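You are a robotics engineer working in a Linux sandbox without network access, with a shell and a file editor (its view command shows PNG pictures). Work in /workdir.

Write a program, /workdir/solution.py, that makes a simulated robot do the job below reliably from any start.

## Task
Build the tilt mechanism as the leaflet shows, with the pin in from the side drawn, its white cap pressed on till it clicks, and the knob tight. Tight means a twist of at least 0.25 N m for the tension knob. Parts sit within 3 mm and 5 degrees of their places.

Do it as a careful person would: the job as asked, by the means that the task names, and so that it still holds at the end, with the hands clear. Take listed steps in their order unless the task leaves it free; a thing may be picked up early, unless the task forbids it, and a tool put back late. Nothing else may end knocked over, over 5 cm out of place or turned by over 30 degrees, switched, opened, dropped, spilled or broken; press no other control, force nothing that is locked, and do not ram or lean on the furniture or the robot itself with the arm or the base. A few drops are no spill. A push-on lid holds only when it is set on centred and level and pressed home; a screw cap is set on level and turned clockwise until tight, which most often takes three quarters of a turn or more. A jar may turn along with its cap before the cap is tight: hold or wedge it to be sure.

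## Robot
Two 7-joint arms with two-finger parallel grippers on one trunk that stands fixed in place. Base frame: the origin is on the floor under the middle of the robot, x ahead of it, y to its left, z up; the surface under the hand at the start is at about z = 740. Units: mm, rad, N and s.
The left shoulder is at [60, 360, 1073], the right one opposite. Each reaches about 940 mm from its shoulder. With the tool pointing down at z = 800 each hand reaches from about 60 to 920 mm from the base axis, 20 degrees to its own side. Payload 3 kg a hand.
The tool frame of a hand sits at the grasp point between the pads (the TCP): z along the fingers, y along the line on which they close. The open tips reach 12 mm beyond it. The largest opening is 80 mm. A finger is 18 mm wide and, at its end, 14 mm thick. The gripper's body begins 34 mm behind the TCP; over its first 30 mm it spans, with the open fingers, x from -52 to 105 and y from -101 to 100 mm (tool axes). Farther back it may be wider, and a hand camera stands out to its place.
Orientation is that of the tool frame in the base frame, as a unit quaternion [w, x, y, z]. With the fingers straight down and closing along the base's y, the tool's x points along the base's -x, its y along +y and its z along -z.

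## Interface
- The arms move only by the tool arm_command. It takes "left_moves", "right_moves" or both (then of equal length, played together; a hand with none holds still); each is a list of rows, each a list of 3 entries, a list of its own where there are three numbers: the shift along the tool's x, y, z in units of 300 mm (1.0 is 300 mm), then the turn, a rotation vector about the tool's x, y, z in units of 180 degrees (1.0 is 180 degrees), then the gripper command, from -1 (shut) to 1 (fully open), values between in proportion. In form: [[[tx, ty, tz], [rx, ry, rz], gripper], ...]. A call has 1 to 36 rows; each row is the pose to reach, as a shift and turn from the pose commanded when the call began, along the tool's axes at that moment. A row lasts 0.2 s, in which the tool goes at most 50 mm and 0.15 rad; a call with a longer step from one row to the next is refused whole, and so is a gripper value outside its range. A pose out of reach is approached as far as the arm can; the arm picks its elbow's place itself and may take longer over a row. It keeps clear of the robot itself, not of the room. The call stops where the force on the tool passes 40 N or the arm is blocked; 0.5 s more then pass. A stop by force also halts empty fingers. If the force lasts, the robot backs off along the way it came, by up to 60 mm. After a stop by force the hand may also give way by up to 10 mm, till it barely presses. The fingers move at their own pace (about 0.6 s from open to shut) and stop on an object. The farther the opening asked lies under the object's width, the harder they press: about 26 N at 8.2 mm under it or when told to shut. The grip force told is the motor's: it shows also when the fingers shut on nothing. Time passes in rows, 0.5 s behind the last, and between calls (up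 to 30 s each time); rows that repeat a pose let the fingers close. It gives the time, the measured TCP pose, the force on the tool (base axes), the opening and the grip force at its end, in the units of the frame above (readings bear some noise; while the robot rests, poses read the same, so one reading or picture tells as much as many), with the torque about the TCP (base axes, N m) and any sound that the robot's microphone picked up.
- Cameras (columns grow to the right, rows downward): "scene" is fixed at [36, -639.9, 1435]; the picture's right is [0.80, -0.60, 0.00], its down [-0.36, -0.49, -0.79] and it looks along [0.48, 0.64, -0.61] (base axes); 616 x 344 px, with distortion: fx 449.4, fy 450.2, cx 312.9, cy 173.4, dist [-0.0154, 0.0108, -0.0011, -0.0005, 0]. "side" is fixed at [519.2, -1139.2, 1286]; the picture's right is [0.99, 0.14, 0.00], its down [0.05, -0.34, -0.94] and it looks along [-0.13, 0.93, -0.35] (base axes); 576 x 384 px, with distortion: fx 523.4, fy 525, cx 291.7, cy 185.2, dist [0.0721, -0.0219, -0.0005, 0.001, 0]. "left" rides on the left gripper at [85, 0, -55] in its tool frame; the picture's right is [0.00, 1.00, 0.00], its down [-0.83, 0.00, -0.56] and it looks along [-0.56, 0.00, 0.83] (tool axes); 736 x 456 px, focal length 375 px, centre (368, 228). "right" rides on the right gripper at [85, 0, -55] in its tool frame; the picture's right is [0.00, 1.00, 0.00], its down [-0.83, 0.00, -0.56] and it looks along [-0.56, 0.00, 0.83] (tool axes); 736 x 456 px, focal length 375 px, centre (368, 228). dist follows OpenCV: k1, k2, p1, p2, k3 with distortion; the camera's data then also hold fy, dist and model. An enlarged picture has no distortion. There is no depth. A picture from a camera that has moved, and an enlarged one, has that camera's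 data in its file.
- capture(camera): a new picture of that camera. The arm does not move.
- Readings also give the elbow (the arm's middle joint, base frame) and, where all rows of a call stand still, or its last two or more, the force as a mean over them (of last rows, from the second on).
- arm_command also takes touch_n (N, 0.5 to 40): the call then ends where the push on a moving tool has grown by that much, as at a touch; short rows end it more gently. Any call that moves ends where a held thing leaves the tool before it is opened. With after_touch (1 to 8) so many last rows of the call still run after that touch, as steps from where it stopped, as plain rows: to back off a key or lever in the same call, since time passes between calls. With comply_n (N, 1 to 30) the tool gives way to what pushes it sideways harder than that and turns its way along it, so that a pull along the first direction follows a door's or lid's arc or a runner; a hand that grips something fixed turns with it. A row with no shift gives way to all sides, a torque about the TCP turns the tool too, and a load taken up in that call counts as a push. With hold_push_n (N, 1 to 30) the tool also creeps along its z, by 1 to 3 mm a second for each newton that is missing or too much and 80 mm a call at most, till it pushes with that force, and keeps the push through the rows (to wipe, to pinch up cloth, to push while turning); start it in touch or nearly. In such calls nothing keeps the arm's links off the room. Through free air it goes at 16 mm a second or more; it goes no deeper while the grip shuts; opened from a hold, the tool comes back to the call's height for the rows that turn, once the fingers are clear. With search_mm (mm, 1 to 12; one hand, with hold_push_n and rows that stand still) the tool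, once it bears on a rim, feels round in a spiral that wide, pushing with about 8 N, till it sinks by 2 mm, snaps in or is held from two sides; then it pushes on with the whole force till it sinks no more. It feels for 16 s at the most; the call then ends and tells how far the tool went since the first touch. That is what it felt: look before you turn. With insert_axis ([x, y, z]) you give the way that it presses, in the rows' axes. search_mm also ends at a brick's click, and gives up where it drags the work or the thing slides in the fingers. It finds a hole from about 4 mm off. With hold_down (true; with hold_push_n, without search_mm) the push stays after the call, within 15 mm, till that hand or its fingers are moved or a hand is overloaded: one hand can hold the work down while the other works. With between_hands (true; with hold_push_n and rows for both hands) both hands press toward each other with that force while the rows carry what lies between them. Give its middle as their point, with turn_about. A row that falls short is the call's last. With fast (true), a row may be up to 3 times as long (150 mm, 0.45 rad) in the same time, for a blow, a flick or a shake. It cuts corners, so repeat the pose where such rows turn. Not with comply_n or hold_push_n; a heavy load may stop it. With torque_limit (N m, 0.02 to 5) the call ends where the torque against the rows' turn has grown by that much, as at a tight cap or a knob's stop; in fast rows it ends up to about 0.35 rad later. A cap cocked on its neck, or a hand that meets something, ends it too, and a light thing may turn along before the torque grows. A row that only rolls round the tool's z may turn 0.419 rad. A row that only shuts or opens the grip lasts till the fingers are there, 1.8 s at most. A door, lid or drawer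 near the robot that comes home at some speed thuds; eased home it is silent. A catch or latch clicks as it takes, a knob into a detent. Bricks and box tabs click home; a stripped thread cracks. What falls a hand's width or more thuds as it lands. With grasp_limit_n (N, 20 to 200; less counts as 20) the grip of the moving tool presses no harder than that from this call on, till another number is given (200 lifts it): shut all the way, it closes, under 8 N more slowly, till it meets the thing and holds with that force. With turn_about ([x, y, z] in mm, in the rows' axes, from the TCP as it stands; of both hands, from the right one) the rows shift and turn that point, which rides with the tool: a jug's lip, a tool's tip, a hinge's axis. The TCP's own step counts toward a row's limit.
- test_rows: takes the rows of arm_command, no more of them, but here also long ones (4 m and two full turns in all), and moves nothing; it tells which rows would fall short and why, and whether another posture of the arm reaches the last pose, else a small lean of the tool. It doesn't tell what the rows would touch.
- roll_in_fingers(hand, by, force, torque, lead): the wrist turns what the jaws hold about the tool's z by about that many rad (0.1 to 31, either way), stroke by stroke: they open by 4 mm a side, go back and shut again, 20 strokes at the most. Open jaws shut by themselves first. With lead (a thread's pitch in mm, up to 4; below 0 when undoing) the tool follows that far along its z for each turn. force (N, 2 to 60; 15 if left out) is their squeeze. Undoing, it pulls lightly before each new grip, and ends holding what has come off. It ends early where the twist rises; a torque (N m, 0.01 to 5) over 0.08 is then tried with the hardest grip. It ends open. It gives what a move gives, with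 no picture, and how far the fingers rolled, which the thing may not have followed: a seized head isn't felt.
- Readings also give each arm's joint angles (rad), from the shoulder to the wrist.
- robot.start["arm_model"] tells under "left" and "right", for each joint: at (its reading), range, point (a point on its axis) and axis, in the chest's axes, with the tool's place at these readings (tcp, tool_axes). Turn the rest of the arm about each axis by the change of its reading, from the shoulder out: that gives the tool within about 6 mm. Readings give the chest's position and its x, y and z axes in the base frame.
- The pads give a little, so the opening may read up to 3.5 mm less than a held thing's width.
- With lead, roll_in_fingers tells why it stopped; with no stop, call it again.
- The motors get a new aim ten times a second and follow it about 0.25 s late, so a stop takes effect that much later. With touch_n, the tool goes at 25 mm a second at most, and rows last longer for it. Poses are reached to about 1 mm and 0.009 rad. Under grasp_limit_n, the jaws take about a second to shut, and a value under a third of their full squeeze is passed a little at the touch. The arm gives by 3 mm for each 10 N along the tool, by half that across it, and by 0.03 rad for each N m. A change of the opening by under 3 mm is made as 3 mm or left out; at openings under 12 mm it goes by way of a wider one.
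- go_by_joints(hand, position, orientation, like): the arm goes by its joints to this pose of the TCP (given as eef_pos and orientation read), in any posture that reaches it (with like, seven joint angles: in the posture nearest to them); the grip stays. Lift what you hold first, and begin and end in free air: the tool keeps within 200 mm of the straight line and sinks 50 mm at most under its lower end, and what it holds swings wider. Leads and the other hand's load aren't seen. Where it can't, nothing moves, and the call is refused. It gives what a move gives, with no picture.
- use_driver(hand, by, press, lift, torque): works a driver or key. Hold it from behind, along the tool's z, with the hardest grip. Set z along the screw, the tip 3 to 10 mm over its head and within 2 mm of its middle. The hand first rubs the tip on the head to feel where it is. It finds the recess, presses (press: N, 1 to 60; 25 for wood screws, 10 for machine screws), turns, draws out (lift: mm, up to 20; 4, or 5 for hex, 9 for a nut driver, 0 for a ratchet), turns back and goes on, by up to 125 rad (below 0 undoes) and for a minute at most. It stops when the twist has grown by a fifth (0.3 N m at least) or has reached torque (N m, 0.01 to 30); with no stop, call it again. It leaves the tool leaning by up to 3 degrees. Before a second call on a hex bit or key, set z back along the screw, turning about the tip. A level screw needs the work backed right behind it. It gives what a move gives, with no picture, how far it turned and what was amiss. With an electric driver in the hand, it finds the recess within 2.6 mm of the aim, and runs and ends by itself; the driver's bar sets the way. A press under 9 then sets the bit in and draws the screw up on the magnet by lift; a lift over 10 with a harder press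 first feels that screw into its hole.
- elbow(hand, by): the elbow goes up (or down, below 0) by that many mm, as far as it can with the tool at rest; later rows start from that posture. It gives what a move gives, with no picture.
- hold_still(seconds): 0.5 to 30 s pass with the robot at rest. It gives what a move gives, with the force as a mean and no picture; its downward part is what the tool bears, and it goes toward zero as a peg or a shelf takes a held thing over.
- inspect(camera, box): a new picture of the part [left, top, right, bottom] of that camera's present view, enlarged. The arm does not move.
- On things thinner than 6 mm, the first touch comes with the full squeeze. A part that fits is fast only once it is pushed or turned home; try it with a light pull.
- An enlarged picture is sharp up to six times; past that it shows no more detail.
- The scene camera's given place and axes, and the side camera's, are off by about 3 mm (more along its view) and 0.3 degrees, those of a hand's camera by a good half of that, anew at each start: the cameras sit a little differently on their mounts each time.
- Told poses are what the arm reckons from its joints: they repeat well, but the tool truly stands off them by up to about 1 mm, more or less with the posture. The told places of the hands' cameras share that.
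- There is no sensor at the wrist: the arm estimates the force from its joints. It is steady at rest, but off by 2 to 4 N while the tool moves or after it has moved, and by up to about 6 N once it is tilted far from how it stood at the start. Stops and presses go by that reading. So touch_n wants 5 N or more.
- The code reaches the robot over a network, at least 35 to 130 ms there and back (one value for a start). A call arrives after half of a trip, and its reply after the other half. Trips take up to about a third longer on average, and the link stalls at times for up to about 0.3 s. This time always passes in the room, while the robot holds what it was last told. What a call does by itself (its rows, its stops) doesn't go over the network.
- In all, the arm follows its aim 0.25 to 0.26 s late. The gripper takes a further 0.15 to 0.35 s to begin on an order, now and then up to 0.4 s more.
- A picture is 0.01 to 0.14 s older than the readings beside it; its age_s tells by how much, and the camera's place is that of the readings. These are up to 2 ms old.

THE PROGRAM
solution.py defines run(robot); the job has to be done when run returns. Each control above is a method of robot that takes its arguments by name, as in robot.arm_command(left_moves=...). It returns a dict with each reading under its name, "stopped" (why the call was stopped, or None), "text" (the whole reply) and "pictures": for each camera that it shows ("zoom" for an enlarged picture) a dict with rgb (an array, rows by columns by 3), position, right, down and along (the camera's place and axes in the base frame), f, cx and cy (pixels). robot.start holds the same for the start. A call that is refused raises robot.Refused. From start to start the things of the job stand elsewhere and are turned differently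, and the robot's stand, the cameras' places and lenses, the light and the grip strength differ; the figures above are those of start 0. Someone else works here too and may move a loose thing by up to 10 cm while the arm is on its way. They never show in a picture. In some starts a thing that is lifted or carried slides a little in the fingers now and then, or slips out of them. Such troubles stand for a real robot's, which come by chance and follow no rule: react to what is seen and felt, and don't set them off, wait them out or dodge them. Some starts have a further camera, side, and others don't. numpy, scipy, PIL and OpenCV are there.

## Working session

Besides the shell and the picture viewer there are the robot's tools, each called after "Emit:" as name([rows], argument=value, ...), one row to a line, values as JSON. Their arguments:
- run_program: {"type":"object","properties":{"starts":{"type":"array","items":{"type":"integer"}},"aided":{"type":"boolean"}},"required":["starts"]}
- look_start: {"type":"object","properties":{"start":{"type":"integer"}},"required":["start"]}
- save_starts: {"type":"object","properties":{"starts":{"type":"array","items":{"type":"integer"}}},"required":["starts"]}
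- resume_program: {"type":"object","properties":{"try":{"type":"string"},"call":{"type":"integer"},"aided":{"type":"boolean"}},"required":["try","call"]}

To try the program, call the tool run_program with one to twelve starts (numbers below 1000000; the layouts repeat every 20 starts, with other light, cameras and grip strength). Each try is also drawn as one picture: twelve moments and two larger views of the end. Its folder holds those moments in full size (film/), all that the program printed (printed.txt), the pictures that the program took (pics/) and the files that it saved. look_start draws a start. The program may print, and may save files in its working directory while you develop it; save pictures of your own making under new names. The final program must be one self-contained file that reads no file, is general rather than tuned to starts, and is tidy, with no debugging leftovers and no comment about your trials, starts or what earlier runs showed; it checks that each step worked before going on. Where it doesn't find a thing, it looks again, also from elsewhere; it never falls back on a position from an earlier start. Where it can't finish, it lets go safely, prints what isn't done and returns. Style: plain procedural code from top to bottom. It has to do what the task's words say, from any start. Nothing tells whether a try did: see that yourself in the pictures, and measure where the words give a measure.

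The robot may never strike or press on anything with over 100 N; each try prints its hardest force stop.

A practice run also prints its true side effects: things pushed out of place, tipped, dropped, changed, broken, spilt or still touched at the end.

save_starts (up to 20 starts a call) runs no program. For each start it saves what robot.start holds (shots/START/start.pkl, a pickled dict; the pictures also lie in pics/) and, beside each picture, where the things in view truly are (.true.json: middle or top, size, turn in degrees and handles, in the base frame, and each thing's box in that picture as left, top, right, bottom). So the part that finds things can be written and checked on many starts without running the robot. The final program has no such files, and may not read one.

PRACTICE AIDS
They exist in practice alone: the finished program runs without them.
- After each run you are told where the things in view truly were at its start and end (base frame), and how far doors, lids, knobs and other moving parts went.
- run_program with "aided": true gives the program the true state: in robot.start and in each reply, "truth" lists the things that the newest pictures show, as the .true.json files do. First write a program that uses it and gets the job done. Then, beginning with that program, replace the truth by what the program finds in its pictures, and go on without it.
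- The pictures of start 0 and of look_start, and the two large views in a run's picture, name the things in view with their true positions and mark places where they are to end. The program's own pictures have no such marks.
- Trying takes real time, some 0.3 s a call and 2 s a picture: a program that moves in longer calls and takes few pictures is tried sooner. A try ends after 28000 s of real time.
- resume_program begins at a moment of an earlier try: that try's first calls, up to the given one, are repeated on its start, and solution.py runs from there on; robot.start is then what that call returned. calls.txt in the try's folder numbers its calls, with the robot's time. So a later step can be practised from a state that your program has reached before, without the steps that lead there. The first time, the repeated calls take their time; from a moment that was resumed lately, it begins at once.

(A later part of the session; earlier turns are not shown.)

```bash
cd /workdir && cat p3_arm.py
```

```text
# ---------------------------------------------------------------- moving and looking

SHOULDER = {"left": np.array([60.0, 360, 1073]), "right": np.array([60.0, -360, 1073])}
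SIDE = {"left": 1, "right": -1}
OTHER = {"left": "right", "right": "left"}
state = SimpleNamespace()


class Setback(Exception):
    """A step did not work and may be tried again."""


def call(control, **arguments):
    try:
        reply = getattr(state.robot, control)(**arguments)
    except state.robot.Refused as why:
        raise Setback(f"{control} was refused: {why}")
    state.reading = {**state.reading, **reply}
    state.clicked |= bool(re.search("heard.*(snap|click)", reply["text"]))
    return reply


def tool(hand):
    w, x, y, z = state.reading[hand + "_orientation"]
    return pose(state.reading[hand + "_eef_pos"], Rotation.from_quat([x, y, z, w]).as_rotvec())


def opening(hand):
    return state.reading[hand + "_opening"]


def wrist_turn(hand, T):
    """The yaw at the middle of the wrist's range for a tool pose, and the pose's yaw from there."""
    x, y, _ = T[:3, 3] - 207 * T[:3, 2] - SHOULDER[hand]
    middle = np.arctan2(y, x) - SIDE[hand] * PI / 4
    return middle, wrap(np.arctan2(-T[0, 1], T[1, 1]) - middle)


def wrist(hand, T):
    """The middle of the wrist at a tool pose, and the height of its underside."""
    out = apply(inv(T), SHOULDER[hand]) * (1, 1, 0)
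    out /= length(out)
    middle, axle = apply(T, 88 * out - (0, 0, 207)), T[:3, :3] @ np.cross(out, (0, 0, 1))
    return middle, middle[2] - 55 - 100 * abs(axle[2])


def posture(hand, goal):
    """The joint angles for a tool pose with the elbow upright, or None where the arm has none."""
    arm = {key: np.array(value, float) for key, value in state.reading["arm_model"][hand].items()}
    middle, turn = wrist_turn(hand, goal)
    q = np.array([-SIDE[hand] * middle - PI / 4, 0.3, 0, 2.0, 0, 0.8, SIDE[hand] * turn - PI / 4])
    for _ in range(12):
        T, axes, points = pose(state.reading["chest position"]), [], []
        for point, axis, angle in zip(arm["point"], arm["axis"], q - arm["at"]):
            axes.append(T[:3, :3] @ axis)
            points.append(apply(T, point))
            T = T @ pose(point, axis * angle) @ pose(-point)
        at, R = apply(T, arm["tcp"]), T[:3, :3] @ arm["tool_axes"].T
        miss = np.r_[goal[:3, 3] - at, 200 * np.cross(R.T, goal[:3, :3].T).sum(0)]
        if length(miss) < 1:
            spare = np.minimum(q - arm["range"][:, 0], arm["range"][:, 1] - q)
            return q if (spare > (0.12, 0.12, 0.12, 0.03, 0.12, 0.12, 0.12)).all() else None
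        slope = np.c_[np.cross(axes, at - np.array(points)), 400 * np.array(axes)] * (np.arange(7) != 2)[:, None]
        q += np.clip(np.linalg.solve(slope @ slope.T + np.eye(7), slope @ miss), -0.5, 0.5)
    return None


def way(hand, start, goal, step=40.0):
    """Poses from start to goal, on a straight line and round the way that the wrist can turn."""
    a, b = (sum(wrist_turn(hand, T)) for T in (start, goal))
    lean = flat(0, 0, 0, -a) @ start
    bend = six(inv(lean) @ flat(0, 0, 0, -b) @ goal)[3:]
    shift = goal[:3, 3] - start[:3, 3]
    count = int(max(length(shift) / step, np.hypot(b - a, length(bend)) / min(0.13, step / 150))) + 1
    poses = []
    for t in np.arange(1, count + 1) / count:
        T = flat(0, 0, 0, a + t * (b - a)) @ lean @ pose(turn=t * bend)
        T[:3, 3] = start[:3, 3] + t * shift
        poses.append(T)
    return poses


def commanded(hand):
    """The pose that rows count from: the last aim, blended with the reading unless the arm fell short."""
    off = 0.4 * six(inv(state.aim[hand]) @ tool(hand))
    return state.aim[hand] @ pose(off[:3], off[3:]) if apart(state.aim[hand], tool(hand)) < 2.5 else tool(hand)


def row(hand, step):
    """The row for a step, which is a pose in the tool's frame."""
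    return [list(six(step)[:3] / 300), list(six(step)[3:] / PI), state.jaws[hand] / 40 - 1]


def follow(ways, **options):
    """Take one hand or both through their lists of poses. Tells why the move was cut short, or None."""
    count = max(map(len, ways.values()))
    for first in range(0, count, 14):
        rows = {}
        for hand, poses in ways.items():
            start, poses = commanded(hand), (poses + poses[-1:] * count)[first:min(first + 14, count)]
            if (length(six(inv(start) @ poses[0]).reshape(2, 3)) > (49, 0.148)).any():
                return "out of reach"
            rows[hand + "_moves"], state.aim[hand] = [row(hand, inv(start) @ T) for T in poses], poses[-1]
        stopped = call("arm_command", **rows, **options)["stopped"]
        for hand in ways:
            check_hold(hand)
        if stopped:
            return stopped
    return None


def move(goals, step=40.0, **options):
    """Move one hand or both straight to their goals. Tells why the move was cut short, or None."""
    return follow({hand: way(hand, commanded(hand), goal, step) for hand, goal in goals.items()}, **options)


def go(hand, goal, within=3.0, step=40.0, **options):
    """Move through free air, and correct until the tool is within so many mm of the goal."""
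    for _ in range(4):
        stopped = move({hand: goal}, step, **options)
        if stopped:
            raise Setback(f"the {hand} hand was stopped: {stopped}")
        if apart(tool(hand), goal) < within:
            return
    if apart(tool(hand), goal) > within + 3:
        raise Setback(f"the {hand} hand falls short")


def creep(hand, goal, within=3.0):
    """Go slowly, stopping at a touch."""
    go(hand, goal, within, 20, touch_n=12)


def set_jaws(hand, width, force=200):
    state.jaws[hand] = float(np.clip(width, 0, 80))
    call("arm_command", grasp_limit_n=force, **{hand + "_moves": [row(hand, np.eye(4))] * 2})


def check_hold(hand):
    """Notice that a part has left the fingers."""
    held = state.held.get(hand)
    if held and (opening(hand) < max(held.width - 8, held.width / 2) or "left the tool" in str(state.reading["stopped"])):
        state.slipped[held.name] = hand, tool(hand) @ state.held.pop(hand).pose
        raise Setback(f"the {held.name} has slipped out of the fingers")


def fingers(width):
    """Both fingers, in the tool's frame."""
    return [dict(body, at=T @ body["at"], back=body["back"] @ inv(T))
            for T in (flat(0, width / 2, 0), flat(0, -width / 2, 0, PI)) for body in FINGER]


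def in_hand(hand):
    """The shape and pose of a hand's fingers, and of what they hold."""
    held = [state.held[hand]] if hand in state.held else []
    return [(fingers(opening(hand)), tool(hand))] + [(SHAPES[part.name], tool(hand) @ part.pose) for part in held]


def calibrate(hand):
    """Find where a hand's camera truly sits, from where it shows the hand's own fingers."""
    view = make_view(call("capture", camera=hand)["pictures"][hand])
    T, share, _ = fit([view], fingers(opening(hand)), tool(hand), [2.5, 1.5, 2.5, 0.002, 0.001, 0.002], reach=6)
    if share > state.cameras[hand].share:
        state.cameras[hand] = SimpleNamespace(
            share=share, mount=inv(tool(hand)) @ view["T"], shift=-six(inv(tool(hand)) @ T)[:3], f=view["f"],
            centre=view["centre"], size=view["size"])


def camera_view(hand):
    """The geometry of the view that a hand's camera has now."""
    return dict(vars(state.cameras[hand]), back=inv(tool(hand) @ state.cameras[hand].mount))


def look(hand, points=None):
    """A view from a hand's camera: the whole of it, or enlarged to the part that shows the points."""
    camera = state.cameras[hand]
    if points is None:
        picture = call("capture", camera=hand)["pictures"][hand]
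    else:
        uv = np.clip(project(camera_view(hand), points), 0, camera.size)
        size = camera.size * np.clip((np.ptp(uv, axis=0) / camera.size).max(), 1 / 6, 1)
        low = np.clip((uv.min(0) + uv.max(0) - size) / 2, 0, camera.size - size)
        picture = call("inspect", camera=hand, box=[int(v) for v in np.r_[low, low + size]])["pictures"]["zoom"]
    view = make_view(picture, tool(hand)[:3, :3] @ camera.shift)
    view["hand"] = in_hand(hand)
    return view
```

```bash
cd /workdir && sed -n 1,350p p5_job.py
```

```text
# ---------------------------------------------------------------- planning

OVER_ALL = TABLE + MAT + BOLT_TOP + 27      # at this height an empty hand is clear of every part
JAW_ROOM, TIGHT_ROOM = 14, 4                # the jaws open this much wider than a part; less where it is tight
DETOUR = 9                                  # the cost of setting a part down on its way
YAWS = np.array([0, 1, -1, 2, -2, 3, -3, 4, -4, 5, -5, 6]) * PI / 6


def obstacles(but=None):
    """Points on the leaflet and on the things."""
    return np.concatenate([state.leaflet] + [cloud(shape, T) for shape, T in things(but)])


def clearance(T, boxes, points):
    """The distance, up to 20 mm, from boxes in the frame T to the nearest of the points; below 0 for one within."""
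    p = apply(inv(T), points)
    p = p[((p > boxes[:, ::2].min(0) - 20) & (p < boxes[:, 1::2].max(0) + 20)).all(1), None]
    beyond = np.maximum(boxes[:, ::2] - p, p - boxes[:, 1::2])
    return (length(np.maximum(beyond, 0)) + np.minimum(beyond.max(2), 0)).min(initial=20)


def corners(T, boxes):
    """The corners of boxes in the frame T."""
    return apply(T, boxes[:, list(product((0, 1), (2, 3), (4, 5)))].reshape(-1, 3))


def grasp_boxes(width, room=JAW_ROOM):
    return hand_boxes(width, width + room)


def off_ground(T, boxes):
    """The tool pose, raised as far as it takes to keep the boxes round the hand off the ground."""
    return shifted(T, (0, 0, max(0, depth(corners(T, boxes)) + 1.2)))


def rest_pose(hand):
    return down((540, state.places["mat"][0][1, 3] + SIDE[hand] * 380, 1050))


def is_over(hand, T):
    return apart(tool(hand), at_height(T, tool(hand)[2, 3])) < 30


def effort(hand, T, boxes, points):
    """The cost of a tool pose. It grows with a lack of room, a turned wrist, a far reach and failed tries there."""
    middle, underside = wrist(hand, T)
    stretch, sideways = length(middle - SHOULDER[hand]), abs(middle[1] - state.places["mat"][0][1, 3])
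    if stretch > 705 or underside < TABLE + 50 or length((T - rest_pose(OTHER[hand]))[:2, 3]) < 230:
        return np.inf
    raised = off_ground(T, boxes)
    gap = clearance(raised, boxes, points)
    room = 4 * max(0, 1 - gap / 16) ** 2 + 6 * (gap < 2) + 6 * max(0, 1.5 - gap) + (apart(raised, T) / 5) ** 4
    reach = 0.15 * wrist_turn(hand, T)[1] ** 2 + (stretch / 700) ** 8 + (max(0, sideways - 425) / 20) ** 2
    tries = sum(apart(T, old) < 20 for old in state.tried)
    return room + reach + 4 * tries + apart(tool(hand), T) / 1000 - 1.5 * is_over(hand, T)


def easiest(hand, poses, boxes, points, extra=0):
    """The cost and the number of the best of some tool poses. A wrist that is nearly straight is apt to flip over."""
    costs, best = np.add([effort(hand, T, boxes, points) for T in poses], extra), (np.inf, 0)
    for k in np.argsort(costs):
        if costs[k] >= best[0]:
            break
        q = posture(hand, poses[k])
        if q is not None and posture(hand, shifted(poses[k], (0, 0, 110))) is not None:
            best = min(best, (costs[k] + 2 * max(0, 1 - q[5] * np.cos(q[4]) / 0.3) * min(1, abs(q[4])), k))
    return best


def cheapest(plans):
    return min(plans, key=lambda plan: plan.cost, default=SimpleNamespace(cost=np.inf))


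def plan_grasp(name, places, target, grips, hands):
    """The best way to take a part from one of the places to the target (None: anywhere)."""
    folds, width, plans = PARTS[name].folds, PARTS[name].width, []
    for place in places:
        points = obstacles(but=place)
        for hand, (rank, grip) in product(hands, enumerate(grips)):
            cost, k = easiest(hand, [place @ fold @ grip for fold in folds], grasp_boxes(width, TIGHT_ROOM), points)
            if target is None:
                cost += DETOUR
            elif cost < np.inf:
                cost += easiest(hand, [target @ fold @ grip for fold in folds], grasp_boxes(width), points)[0]
            plans.append(SimpleNamespace(cost=cost + 0.4 * rank, hand=hand, place=place, grip=folds[k] @ grip,
                                         point=HUBS[name], width=width, ready=target is not None, last_tilt=None))
    return cheapest(plans)


def righting_grasps(name, place, point, width, on_ends):
    """Tool poses that take a part at a point, each with the tilt of the hand that then turns the part toward upright,
    and the cost of that. Jaws on its ends can only carry it elsewhere."""
    axis = place[:3, 0 if name in CRADLES else 2]
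    period = PI if name in ("stop", "spring", *CRADLES) else 2 * PI
    yaws = YAWS if abs(axis[2]) > 0.88 else np.arctan2(axis[1], axis[0]) + np.array([0, PI]) + PI / 2 * on_ends
    for yaw, tilt, aside in product(yaws, (-0.55, -0.4, -0.2, 0, 0.3, 0.6, 0.9), (0, -5, 5)):
        pitch = np.arctan2(axis[:2] @ (np.cos(yaw), np.sin(yaw)), axis[2]) - PI / 2 * (name in CRADLES)
        wanted = tilt - pitch * (not on_ends) + period * np.arange(-1, 3)
        left_over = np.abs(wanted - np.clip(wanted, -0.55, 1.2))
        last = np.clip(wanted[left_over.argmin()], -0.55, 1.2)
        aimed = down(apply(place, point), yaw, tilt) @ pose((aside, 0, 0))
        grasp = off_ground(aimed, grasp_boxes(width))
        cost = 3 * left_over.min() + 3 * max(0, last - 1) + 0.3 * abs(last) + (apart(grasp, aimed) / 10) ** 4
        yield grasp, last, cost + abs(aside) / 4 + on_ends * (3 + 100 * axis[2] ** 2)


def plan_righting(name, place):
    """The best way to take a part, however it lies, and set it down more upright."""
    points, plans = obstacles(but=place), []
    for hand, (point, width, on_ends) in product(SIDE, HOLDS[name]):
        grasps, lasts, extra = zip(*righting_grasps(name, place, point, width, on_ends))
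        cost, k = easiest(hand, grasps, grasp_boxes(width, TIGHT_ROOM), points, extra)
        plans.append(SimpleNamespace(cost=cost + DETOUR, hand=hand, place=place, grip=inv(place) @ grasps[k],
                                     point=point, width=width, ready=False, last_tilt=lasts[k]))
    return cheapest(plans)


def plan_pick(name, target, grips, hands):
    """The best way to take a part to the target, or else to take it at all."""
    places, large = locate(name), name in ("plate", "housing")
    upright = [T for T in places if T[2, 2] > (0.8 if large or name in CRADLES else 0.97)]
    plan = plan_grasp(name, upright, target, grips, hands)
    if plan.cost > DETOUR:
        tipped = [T for T in places if not large or name == "housing" and T[2, 2] < 0.97]
        plan = cheapest([plan, plan_grasp(name, upright, None, PARTS[name].grips, SIDE)]
                        + [plan_righting(name, T) for T in tipped])
    if plan.cost == np.inf:
        state.places[name] = []
        raise Setback(f"neither hand can take the {name}")
    return plan


def free_places(name, lean):
    """Poses on the bare table beside the mat where a part that leans so has room, the nearest to the mat first."""
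    mat, near = state.places["mat"][0], cKDTree(obstacles()[:, :2])
    spots = [(x, y) for x in range(-170, 71, 30) for y in range(-420, 421, 30)]
    for spot in sorted(spots, key=lambda spot: length(np.add(spot, (60, 0)))):
        for yaw in YAWS:
            T = resting(name, flat(*(mat[:2, 3] + spot), 0, yaw) @ lean @ pose(-MIDDLES[name]))
            outline = cloud(SHAPES[name], T)[::3]
            off_mat = (np.abs(apply(inv(mat), outline)[:, :2]) > (138, 118)).any(1).all()
            if off_mat and near.query(outline[:, :2])[0].min() > 25:
                yield T


def work_place():
    """Where the plate is to stand: on the mat, bolt end away, with room round it and in both arms' reach."""
    mat, near = state.places["mat"][0], cKDTree(obstacles(but=next(iter(state.places["plate"]), None))[:, :2])
    outline = trace(SHAPES["plate"][0]["section"], 0, 6)[:, :2]
    sides = np.array([(x, y) for x in (-30, 0, 30) for y in (-90, -60, 60, 90)])

    def cost(at):
        gaps = np.array([near.query(at + points)[0].min() for points in (outline, sides)])
        far = [length(at + (BOLT_X, 0) - shoulder[:2]) - 740 for shoulder in SHOULDER.values()]
        return length(at - mat[:2, 3]) + 3 * max(0, *far) + np.maximum(0, 25 - gaps) ** 2 @ (1, 0.3)
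    spots = [mat[:2, 3] + (x, y) for x in range(-66, 31, 6) for y in range(-60, 61, 6)]
    return flat(*min(spots, key=cost), TABLE + MAT)


# ---------------------------------------------------------------- carrying

def rise(hand, z):
    if tool(hand)[2, 3] < z - 3:
        go(hand, at_height(tool(hand), z), 6)


def straighten(hand):
    """Bring an arm whose elbow or wrist has drifted round back into its usual posture, high above the work."""
    q = state.reading[hand + "_joint angles"]
    if abs(q[2]) < 0.6 and abs(q[4]) < 2:
        return
    high = at_height(tool(hand), max(950, tool(hand)[2, 3]))
    move({hand: high})
    goal = next(T for T in (high, down(high[:3, 3]), rest_pose(hand)) if posture(hand, T) is not None)
    with suppress(Setback):
        call("go_by_joints", hand=hand, position=list(goal[:3, 3]), like=list(posture(hand, goal)),
             orientation=list(np.roll(Rotation.from_matrix(goal[:3, :3]).as_quat(), 1)))
    check_hold(hand)


def clear_height(hand, T, points):
    """The least height at which the hand passes a pose: over everything if it is empty, else low over what is there."""
    bodies, z = [(np.eye(4), hand_boxes(0, 80))], OVER_ALL
    if hand in state.held:
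        held = state.held[hand]
        bodies.append((held.pose, BOUNDS[held.name].reshape(1, 6)))
        z = T[2, 3] + TABLE + 22 - min(corners(T @ at, boxes)[:, 2].min() for at, boxes in bodies)
    while z < 1060 and min(clearance(at_height(T, z) @ at, boxes, points) for at, boxes in bodies) < 12:
        z += 6
    return z + state.headroom


def travel(hand, goal):
    """Go across to the goal, or to the least clear height above it, rising where something is in the way."""
    straighten(hand)
    points, poses = obstacles(), [tool(hand)] + way(hand, tool(hand), goal, 22 if hand in state.held else 36)
    z = np.array([clear_height(hand, T, points) for T in poses])
    end = at_height(goal, max(z[-1], goal[2, 3]))
    z[0], z[-1] = max(z[0], tool(hand)[2, 3]), end[2, 3]
    z = np.max([z, np.r_[z[1:], 0], np.r_[0, z[:-1]]], 0)
    z = np.minimum(np.maximum.accumulate(z), np.maximum.accumulate(z[::-1])[::-1])
    z = [np.max(z - 24 * np.abs(np.arange(len(z)) - k)) for k in range(len(z))]
    rise(hand, z[0])
    stopped = follow({hand: [at_height(T, height) for T, height in zip(poses[1:], z[1:])]})
    if stopped:
        state.headroom = min(state.headroom + 30, 60)
        raise Setback(f"the {hand} hand was stopped on its way: {stopped}")
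    straighten(hand)
    if apart(tool(hand), end) > 6:
        go(hand, end, 6, 20)


def rest(hand):
    if apart(tool(hand), rest_pose(hand)) > 10:
        travel(hand, rest_pose(hand))


def approach(hand, goal):
    """Travel to the goal with the other hand out of the way."""
    rest(OTHER[hand])
    travel(hand, goal)


def forget(name, place):
    state.places[name] = [old for old in state.places[name] if old is not place]


def hover_over(name, target, grips, hands):
    """Bring a hand over a part, and see that it is there. Tells the plan for taking it."""
    for looks_taken in range(7):
        plan = plan_pick(name, target, grips, hands)
        hand, grasp = plan.hand, plan.place @ plan.grip
        if looks_taken and is_over(hand, grasp):
            return plan
        state.jaws[hand] = 80.0
        state.tried.append(grasp)
        approach(hand, grasp)
        state.tried.pop()
        if in_sight(camera_view(hand), apply(plan.place, MIDDLES[name]) - (0, 0, 15)):
            T, share = see(hand, name, plan.place, 2.5, spin=0.04, starts=LOOKS[name].alike, reach=5)
            forget(name, plan.place)
            if share > sure(name):
                state.places[name].append(settled(name, T))
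        notice(hand)
    raise Setback(f"the {name} does not stay in its place")


def pick_up(name, target, grips, hands):
    """Take a part, if possible in a grip in which it can reach the target. Tells the hand."""
    plan = hover_over(name, target, grips, hands)
    hand, width, grasp = plan.hand, plan.width, off_ground(plan.place @ plan.grip, grasp_boxes(plan.width))
    room = JAW_ROOM if clearance(grasp, grasp_boxes(width), obstacles(but=plan.place)) > 2 else TIGHT_ROOM
    state.tried.append(plan.place @ plan.grip)
    set_jaws(hand, width + room)
    creep(hand, shifted(grasp, 28 * ((0, 0, 1) - grasp[2, 1] * grasp[:3, 1])))
    T, share = see(hand, name, plan.place)
    if share < sure(name) - 0.05 or apart(T, plan.place) > 10:
        forget(name, plan.place)
        raise Setback(f"the {name} is not under the hand")
    T = settled(name, T)
    moved = shifted(plan.place @ plan.grip, apply(T, plan.point) - apply(plan.place, plan.point))
    grasp = off_ground(moved if abs(T[2, 2]) < 0.97 else T @ plan.grip, grasp_boxes(width))
    if name in CRADLES:
        set_jaws(hand, width + TIGHT_ROOM)      # the fingers pass over the lugs of a cradle, not beside them
    move({hand: grasp}, 10, touch_n=8)
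    if apart(tool(hand), grasp) > 5.5:
        raise Setback(f"the fingers met something beside the {name}")
    set_jaws(hand, width + TIGHT_ROOM)
    set_jaws(hand, 0, 20)
    if not -5 < opening(hand) - width < min(9, width / 2):
        set_jaws(hand, width + room)
        raise Setback(f"the fingers missed the {name}")
    if PARTS[name].force > 20:
        set_jaws(hand, 0, PARTS[name].force)
    state.tried.pop()
    taken = inv(tool(hand)) @ T
    lean = np.eye(4) if plan.last_tilt is None else pose(turn=six(down((0, 0, 0), 0, plan.last_tilt) @ taken)[3:])
    state.held[hand] = SimpleNamespace(name=name, width=width, pose=taken, taken=taken, source=T, lean=lean,
                                       ready=plan.ready)
    forget(name, plan.place)
    if apart(T, target) > 90:
        rise(hand, tool(hand)[2, 3] + 20)
    return hand


def let_go(hand):
    """Open the jaws and go straight up. Tells where the part was left."""
    held = state.held.pop(hand)
    T = tool(hand) @ held.pose
    set_jaws(hand, opening(hand) + JAW_ROOM - 2)
    go(hand, shifted(tool(hand), (0, 0, 55)), 6, 20)
    return T


def tool_over(hand, place):
    """The tool pose that brings the held part to a place, or as near to it as the ground lets the hand come."""
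    return off_ground(place @ inv(state.held[hand].pose), grasp_boxes(state.held[hand].width))


def set_down(hand, place):
    """Carry the held part to a place, lower it till it or the hand is down, and let it go."""
    held = state.held[hand]
    approach(hand, tool_over(hand, place))
    seen = check_grip(hand)
    goal = tool_over(hand, shifted(place, (0, 0, -1.5)))
    if seen:
        creep(hand, at_height(goal, max(tool(hand)[2, 3], goal[2, 3] + 10)), 6)
    move({hand: goal}, 2.5, touch_n=8)
    if seen and tool(hand)[2, 3] > goal[2, 3] + 7:
        go(hand, shifted(tool(hand), (0, 0, 60)), 6, 20)
        notice(hand)
        raise Setback(f"something is in the way of the {held.name}")
    state.places[held.name].append(left_lying(held.name, let_go(hand)))


def put_aside(hand, cost_from=lambda place: 0):
    """Set the held part down on the best of the nearest free places, or else where it came from."""
    held, points, options = state.held[hand], obstacles(), []
    for place in free_places(held.name, held.lean):
        cost = easiest(hand, [tool_over(hand, place)], grasp_boxes(held.width), points)[0]
        later = cost_from(left_lying(held.name, place)) if cost < 5 and apart(place, held.source) > 30 else np.inf
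        if later < DETOUR - 1:
            options.append((cost + later, place))
        if len(options) == 12:
            break
    set_down(hand, min(options, key=lambda option: option[0], default=(0, held.source))[1])


def fetch(name, target, grips=None, hands=SIDE):
    """Get a part in hand for the target, if need be by way of a place from which it can be taken so."""
    grips = grips or PARTS[name].grips
    for _ in range(5):
        hand = holder(name) or pick_up(name, target, grips, hands)
        if state.held[hand].ready:
            return hand
        put_aside(hand, lambda place: plan_grasp(name, [place], target, grips, hands).cost)
    raise Setback(f"the {name} can't be taken so that it reaches its place")


# ---------------------------------------------------------------- the steps of the leaflet

NUDGES = [(0, 0), (0, 0), (1, 0), (-1, 0), (0, 1), (0, -1)]      # mm off the aim, try after try


def place_plate():
    """Stand the plate so that the left hand reaches the pin's side and the right hand the cap's."""
    if not holder("plate") and apart(locate("plate")[0], work_place()) < 12:
        return
```

```bash
cd /workdir && sed -n 350,690p p5_job.py
```

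```text
        return
    place = work_place()
    hand = fetch("plate", place)
    set_down(hand, place)
    check_plate(hand)
    if apart(plate(), place) > 20:
        raise Setback("the plate does not stand where it should")


def short_of(name, seat, by):
    """The pose of a part that has this far to go to its seat."""
    return plate() @ seat @ pose((-by, 0, 0) if name in CRADLES else (0, 0, by))


def still_to_go(name, seat, T):
    """How far a part at pose T has to go to its seat, and how far it is off the line that leads there."""
    x, y, z = (inv(plate() @ seat) @ T)[:3, 3]
    return (-x, np.hypot(y, z)) if name in CRADLES else (z, np.hypot(x, y))


def held_short(hand, seat):
    """How far the held part has to go to its seat."""
    return still_to_go(state.held[hand].name, seat, tool(hand) @ state.held[hand].pose)[0]


def tool_short_of(hand, seat, by):
    return short_of(state.held[hand].name, seat, by) @ inv(state.held[hand].pose)


def has_shifted(held):
    """Whether a part sits in the fingers far otherwise than it was taken, a turn about its own upright aside."""
    taken = held.taken @ flat(0, 0, 0, yaw_of(inv(held.taken) @ held.pose))
    return (np.abs(six(held.pose @ inv(taken))) > (7, 7, 7, 0.2, 0.2, 0.2)).any()


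def line_up(hand, seat):
    """Bring the held part in line with its seat, a little before it meets anything. Tells the seat as it is aimed at."""
    held = state.held[hand]
    folds, back = PARTS[held.name].folds, PARTS[held.name].entry + 12
    to_go, aside = still_to_go(held.name, seat, tool(hand) @ held.pose)
    if aside < 6 and -3 < to_go < back - 3:
        go(hand, shifted(tool(hand), (short_of(held.name, seat, back) - short_of(held.name, seat, to_go))[:3, 3]), 6, 10)
    poses = [tool_short_of(hand, seat @ fold, 0) for fold in folds]
    cost, k = easiest(hand, poses, grasp_boxes(held.width), obstacles())
    seat, held.ready = seat @ folds[k], cost < np.inf
    if not held.ready:
        raise Setback(f"the {hand} hand can't bring the {held.name} to its place")
    if apart(tool(hand), tool_short_of(hand, seat, back)) > 25:
        approach(hand, tool_short_of(hand, seat, back))
    for _ in range(3):
        check_plate(hand)
        held.ready = check_grip(hand) and not has_shifted(held)
        if not held.ready:
            raise Setback(f"the {held.name} has shifted in the fingers")
        if apart(tool(hand), tool_short_of(hand, seat, back)) < 10:
            break
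        creep(hand, at_height(tool_short_of(hand, seat, back), tool(hand)[2, 3]), 6)
        creep(hand, tool_short_of(hand, seat, back))
    return seat


def lower_onto(hand, seat):
    """Lower the held part over its peg or the bolt, down to its seat."""
    name = state.held[hand].name
    part = PARTS[name]
    for nudge in NUDGES:
        aim = pose((*nudge, 0)) @ line_up(hand, seat)
        creep(hand, tool_short_of(hand, aim, part.entry + 3), 0.8)
        for push in (8, 16):
            move({hand: tool_short_of(hand, aim, part.drop - 1.5)}, 10, touch_n=push)
            if held_short(hand, aim) < part.drop + 2:
                return
            if held_short(hand, aim) > part.entry - 4:
                break
    raise Setback(f"the {name} does not go on")


def see_seated(hand, name, seat):
    """The pose of a part that should be in its seat or on the way in, and how well it matches."""
    try:
        check_plate(hand)
    except Setback:
        approach(hand, locate("plate")[0] @ down(seat[:3, 3] + (0, 0, 70)))
        check_plate(hand)
    T, share = see(hand, name, plate() @ seat, tilt=0.03)
    if share > sure(name):
        return T, share
    on_the_way = [inv(plate() @ seat) @ short_of(name, seat, by) for by in np.arange(0, PARTS[name].entry + 6, 6)]
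    return max((T, share), see(hand, name, plate() @ seat, 3, 0.1, starts=on_the_way, reach=6), key=lambda m: m[1])


def check_seated(hand, name, seat, last):
    """Look whether a part that left the fingers at pose last is in its seat; if it isn't, it counts as loose again."""
    seat = seat @ flat(0, 0, 0, yaw_of(inv(plate() @ seat) @ last) * (len(PARTS[name].folds) > 1))
    state.built.append((name, seat))
    try:
        T, share = see_seated(hand, name, seat)
    finally:
        state.built.pop()
    off = six(inv(plate() @ seat) @ T)
    if share < sure(name) - 0.1 or length(off[:3]) > 3 or length(off[3:5]) > 0.08:
        if share > sure(name):
            state.places[name].append(settled(name, T))
        raise Setback(f"the {name} is not in its seat")
    state.built.append((name, seat))


def is_built(name, seat):
    """Whether a part is in its seat already; one that slipped out of the fingers there may have gone into it."""
    locate("plate")
    hand, last = state.slipped.pop(name, (None, None))
    if hand and np.less(still_to_go(name, seat, last), (PARTS[name].entry + 60, 15)).all():
        check_seated(hand, name, seat, last)
    return any(kind == name and length((T - seat)[:2, 3]) < 10 for kind, T in state.built)


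def stack(name, seat):
    """Fetch a part that goes on from above, and seat it."""
    if not is_built(name, seat):
        hand = fetch(name, short_of(name, seat, PARTS[name].drop))
        lower_onto(hand, seat)
        check_seated(hand, name, seat, let_go(hand))


def slide_in(hand, seat, stages, enough):
    """Push the held pin or cap toward its seat in stages, looking after each whether the plate gave way instead,
    till it has no more than enough to go; then open the jaws. Tells where it was left."""
    held = state.held[hand]
    for sideways, up in NUDGES:
        aim = line_up(hand, seat) @ pose((0, sideways, up))
        outside = tool(hand)
        creep(hand, tool_short_of(hand, aim, PARTS[held.name].entry + 3.5), 0.8)
        try:
            for stage in stages:
                move({hand: tool_short_of(hand, aim, stage)}, 10, touch_n=9)
                check_plate(hand)
                if held_short(hand, aim) > stage + 3:
                    break
            if held_short(hand, aim) < enough:
                return let_go(hand)
        finally:
            if hand in state.held:
                go(hand, outside, 6, 10)
    raise Setback(f"the {held.name} does not slide to its place")


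def fingertips_at(name, gap):
    """The tool pose with the shut fingertips this far behind the seated pin's head or the cap.
    The hands lean apart, so that both wrists have room."""
    lean = down((0, 0, 0), 0, -0.55 if name == "pin" else -0.33)
    return short_of(name, SEATS[name], gap - BOUNDS[name][0, 0]) @ lean @ pose((8.6, 0, -9.5))


def bring_fingertips(hand, name):
    """Set the shut fingertips against the pin's head or the cap."""
    set_jaws(hand, 0, 20)
    if apart(tool(hand), fingertips_at(name, 0)) > 25:
        travel(hand, fingertips_at(name, 14))
        check_plate(hand)
        creep(hand, fingertips_at(name, 14))
        check_plate(hand)
    move({hand: fingertips_at(name, 0.3)}, 10, touch_n=8)


def insert_pin():
    """Push the pin from the left through cheeks and housing."""
    seat = SEATS["pin"]
    if not is_built("pin", seat):
        hand = fetch("pin", plate() @ seat, hands=["left"])
        last = slide_in(hand, seat, (PARTS["pin"].entry - 13, 30, 6, -0.5), 9)
        if still_to_go("pin", seat, last)[0] > 1.5:
            bring_fingertips(hand, "pin")
            go(hand, shifted(fingertips_at("pin", 5), (0, 0, 50)), 6, 20)
        check_seated(hand, "pin", seat, last)


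def fit_cap():
    """Slide the cap on the pin's tip, and press head and cap together between the fingertips till it clicks."""
    seat = SEATS["cap"]
    if not is_built("cap", seat):
        line_up(fetch("cap", plate() @ seat, hands=["right"]), seat)
        bring_fingertips("left", "pin")
        state.clicked = False
        slide_in("right", seat, (0,), PARTS["cap"].entry - 6)
        state.built.append(("cap", seat))
    bring_fingertips("left", "pin")
    bring_fingertips("right", "cap")
    inward = {hand: -SIDE[hand] * plate()[:3, 1] for hand in SIDE}
    for _ in range(14):
        squeeze = np.mean([-inward[hand] @ state.reading[hand + "_force"] for hand in SIDE])
        if state.clicked or abs(squeeze) > 33:
            break
        call("arm_command", **{hand + "_moves": [row(hand, pose(0.8 * inward[hand] @ tool(hand)[:3, :3]))] * 2
                               for hand in SIDE})
    move({hand: shifted(tool(hand), -15 * inward[hand]) for hand in SIDE}, 10)
    state.jaws.update(left=40, right=40)
    move({hand: shifted(tool(hand), (0, 0, 50)) for hand in SIDE}, 20)
    check_plate("right")
    T, share = see("right", "cap", plate() @ seat, tilt=0.03)
    if not state.clicked or share > sure("cap") and still_to_go("cap", seat, T)[0] > 2.5:
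        state.clicked, state.slipped["cap"] = False, ("right", plate() @ state.built.pop()[1])
        raise Setback("the cap has not clicked home")


def straddle_knob(hand):
    """Put the open fingers on two opposite flats of the knob, in the middle of the wrist's range.
    Tells how far the knob has to go down its thread."""
    set_jaws(hand, 68)
    if length((tool(hand) - plate() @ SEATS["knob"])[:2, 3]) > 12:
        approach(hand, plate() @ SEATS["knob"] @ down((0, 0, 60)))
    check_plate(hand)
    last = plate() @ state.built[-1][1]
    knob, share = see(hand, "knob", last, 2, 0.02, starts=LOOKS["knob"].alike, reach=5)
    if share < sure("knob") - 0.1:
        state.built.pop()
        state.slipped["knob"] = hand, last
        raise Setback("the knob is not seen on the bolt")
    state.built[-1] = "knob", inv(plate()) @ knob
    grasps = [level(knob) @ fold @ PARTS["knob"].grips[0] for fold in PARTS["knob"].folds]
    grasp = min(grasps, key=lambda T: abs(wrist_turn(hand, T)[1] - 0.5))
    creep(hand, grasp, 1.2)
    return (knob - plate())[2, 3] - KNOB_HOME_Z


def roll(hand, by):
    stopped = call("roll_in_fingers", hand=hand, by=by, force=20, torque=0.35, lead=THREAD_PITCH)["stopped"]
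    state.jaws[hand] = min(80, opening(hand))
    state.built[-1] = "knob", inv(plate()) @ level(tool(hand) @ inv(PARTS["knob"].grips[0]))
    return stopped


def twists(hand, count):
    return np.array([call("hold_still", seconds=0.5)[hand + "_torque"][2] for _ in range(count)])


def tighten(hand):
    """Turn the straddled knob in small steps, bearing down to keep the plate still. Tells whether it got tight.
    The reading swings between the twist at which the knob gives and lower ones, so the second highest counts."""
    unloaded, tight = twists(hand, 3).mean(), False
    set_jaws(hand, PARTS["knob"].width + 4)
    set_jaws(hand, 0, 20)
    set_jaws(hand, 0)
    for _ in range(7):
        rows = [row(hand, flat(0, 0, 0, angle)) for angle in (0, 0, 0.05, 0.1, 0.15, 0.15)]
        call("arm_command", hold_push_n=22, **{hand + "_moves": rows})
        tight = np.sort(twists(hand, 10))[-2] - unloaded > SURELY_TIGHT
        if tight:
            break
    set_jaws(hand, 68)
    rise(hand, OVER_ALL + 56)
    return tight


def fit_knob():
    """Set the knob on the bolt, run it down, and turn it, bearing down to keep the plate still, till it is tight."""
    if not is_built("knob", SEATS["knob"]):
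        hand = state.turning_hand = fetch("knob", plate() @ SEATS["knob"], PARTS["knob"].grips[:1])
        lower_onto(hand, SEATS["knob"])
        state.built.append(("knob", inv(plate()) @ tool(hand) @ state.held.pop(hand).pose))
        roll(hand, 2 * PI)
    hand = state.turning_hand
    for _ in range(8):
        to_turn = straddle_knob(hand) / THREAD_PITCH * 2 * PI
        if roll(hand, float(np.clip(to_turn + 3, 3, 16))) and to_turn < 14:
            break
    for _ in range(3):
        if straddle_knob(hand) > 2:
            raise Setback("the knob has not run down the bolt")
        if tighten(hand):
            return
    raise Setback("the knob does not get tight")


# ---------------------------------------------------------------- the job

def clear_hands():
    """After a setback, lift both hands off the work, and open those that are empty."""
    for hand in SIDE:
        try:
            if hand not in state.held and opening(hand) > 3:
                set_jaws(hand, max(opening(hand) + 4, state.jaws[hand]))
            rise(hand, clear_height(hand, tool(hand), obstacles()))
            if hand not in state.held:
                set_jaws(hand, 80)
        except Setback as why:
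            print(why)


def attempt(what, step, *arguments):
    """Do a step, again after each setback or fault. Tells whether it worked."""
    state.headroom = 0
    for _ in range(12):
        try:
            step(*arguments)
            return True
        except Exception as why:
            print(f"{what}: {why}")
            clear_hands()
    return False


def leave():
    """Put down what is still held, and take the hands away."""
    for hand in list(state.held):
        put_aside(hand)
    for hand in SIDE:
        if state.places["mat"]:
            rest(hand)


def begin(robot):
    vars(state).update(
        robot=robot, reading=robot.start, jaws={hand: 80.0 for hand in SIDE}, clicked=False, turning_hand="right",
        cameras={hand: SimpleNamespace(share=-1) for hand in SIDE}, grey={}, white=np.zeros(CELLS), mat_score=0,
        places={name: [] for name in LOOKS}, cradles={}, leaflet=np.zeros((0, 3)), held={}, slipped={}, built=[],
        tried=[])
    state.aim = {hand: tool(hand) for hand in SIDE}
    for hand in SIDE:
        calibrate(hand)


STEPS = [("finding the parts", survey, 3),
         ("placing the plate", place_plate),
         ("the first rubber stop", stack, "stop", SEATS["stops"][0]),
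         ("the second rubber stop", stack, "stop", SEATS["stops"][1]),
         ("the housing", stack, "housing", SEATS["housing"]),
         ("the pin", insert_pin),
         ("the cap", fit_cap),
         ("the cup", stack, "cup", SEATS["cup"]),
         ("the spring", stack, "spring", SEATS["spring"]),
         ("the cover", stack, "cover", SEATS["cover"]),
         ("the knob", fit_knob)]


def run(robot):
    begin(robot)
    steps = list(STEPS)
    while steps and attempt(*steps[0]):
        steps.pop(0)
    attempt("leaving", leave)
    print("Not done: " + ", ".join(step[0] for step in steps) if steps else "The tilt mechanism is built.")
```

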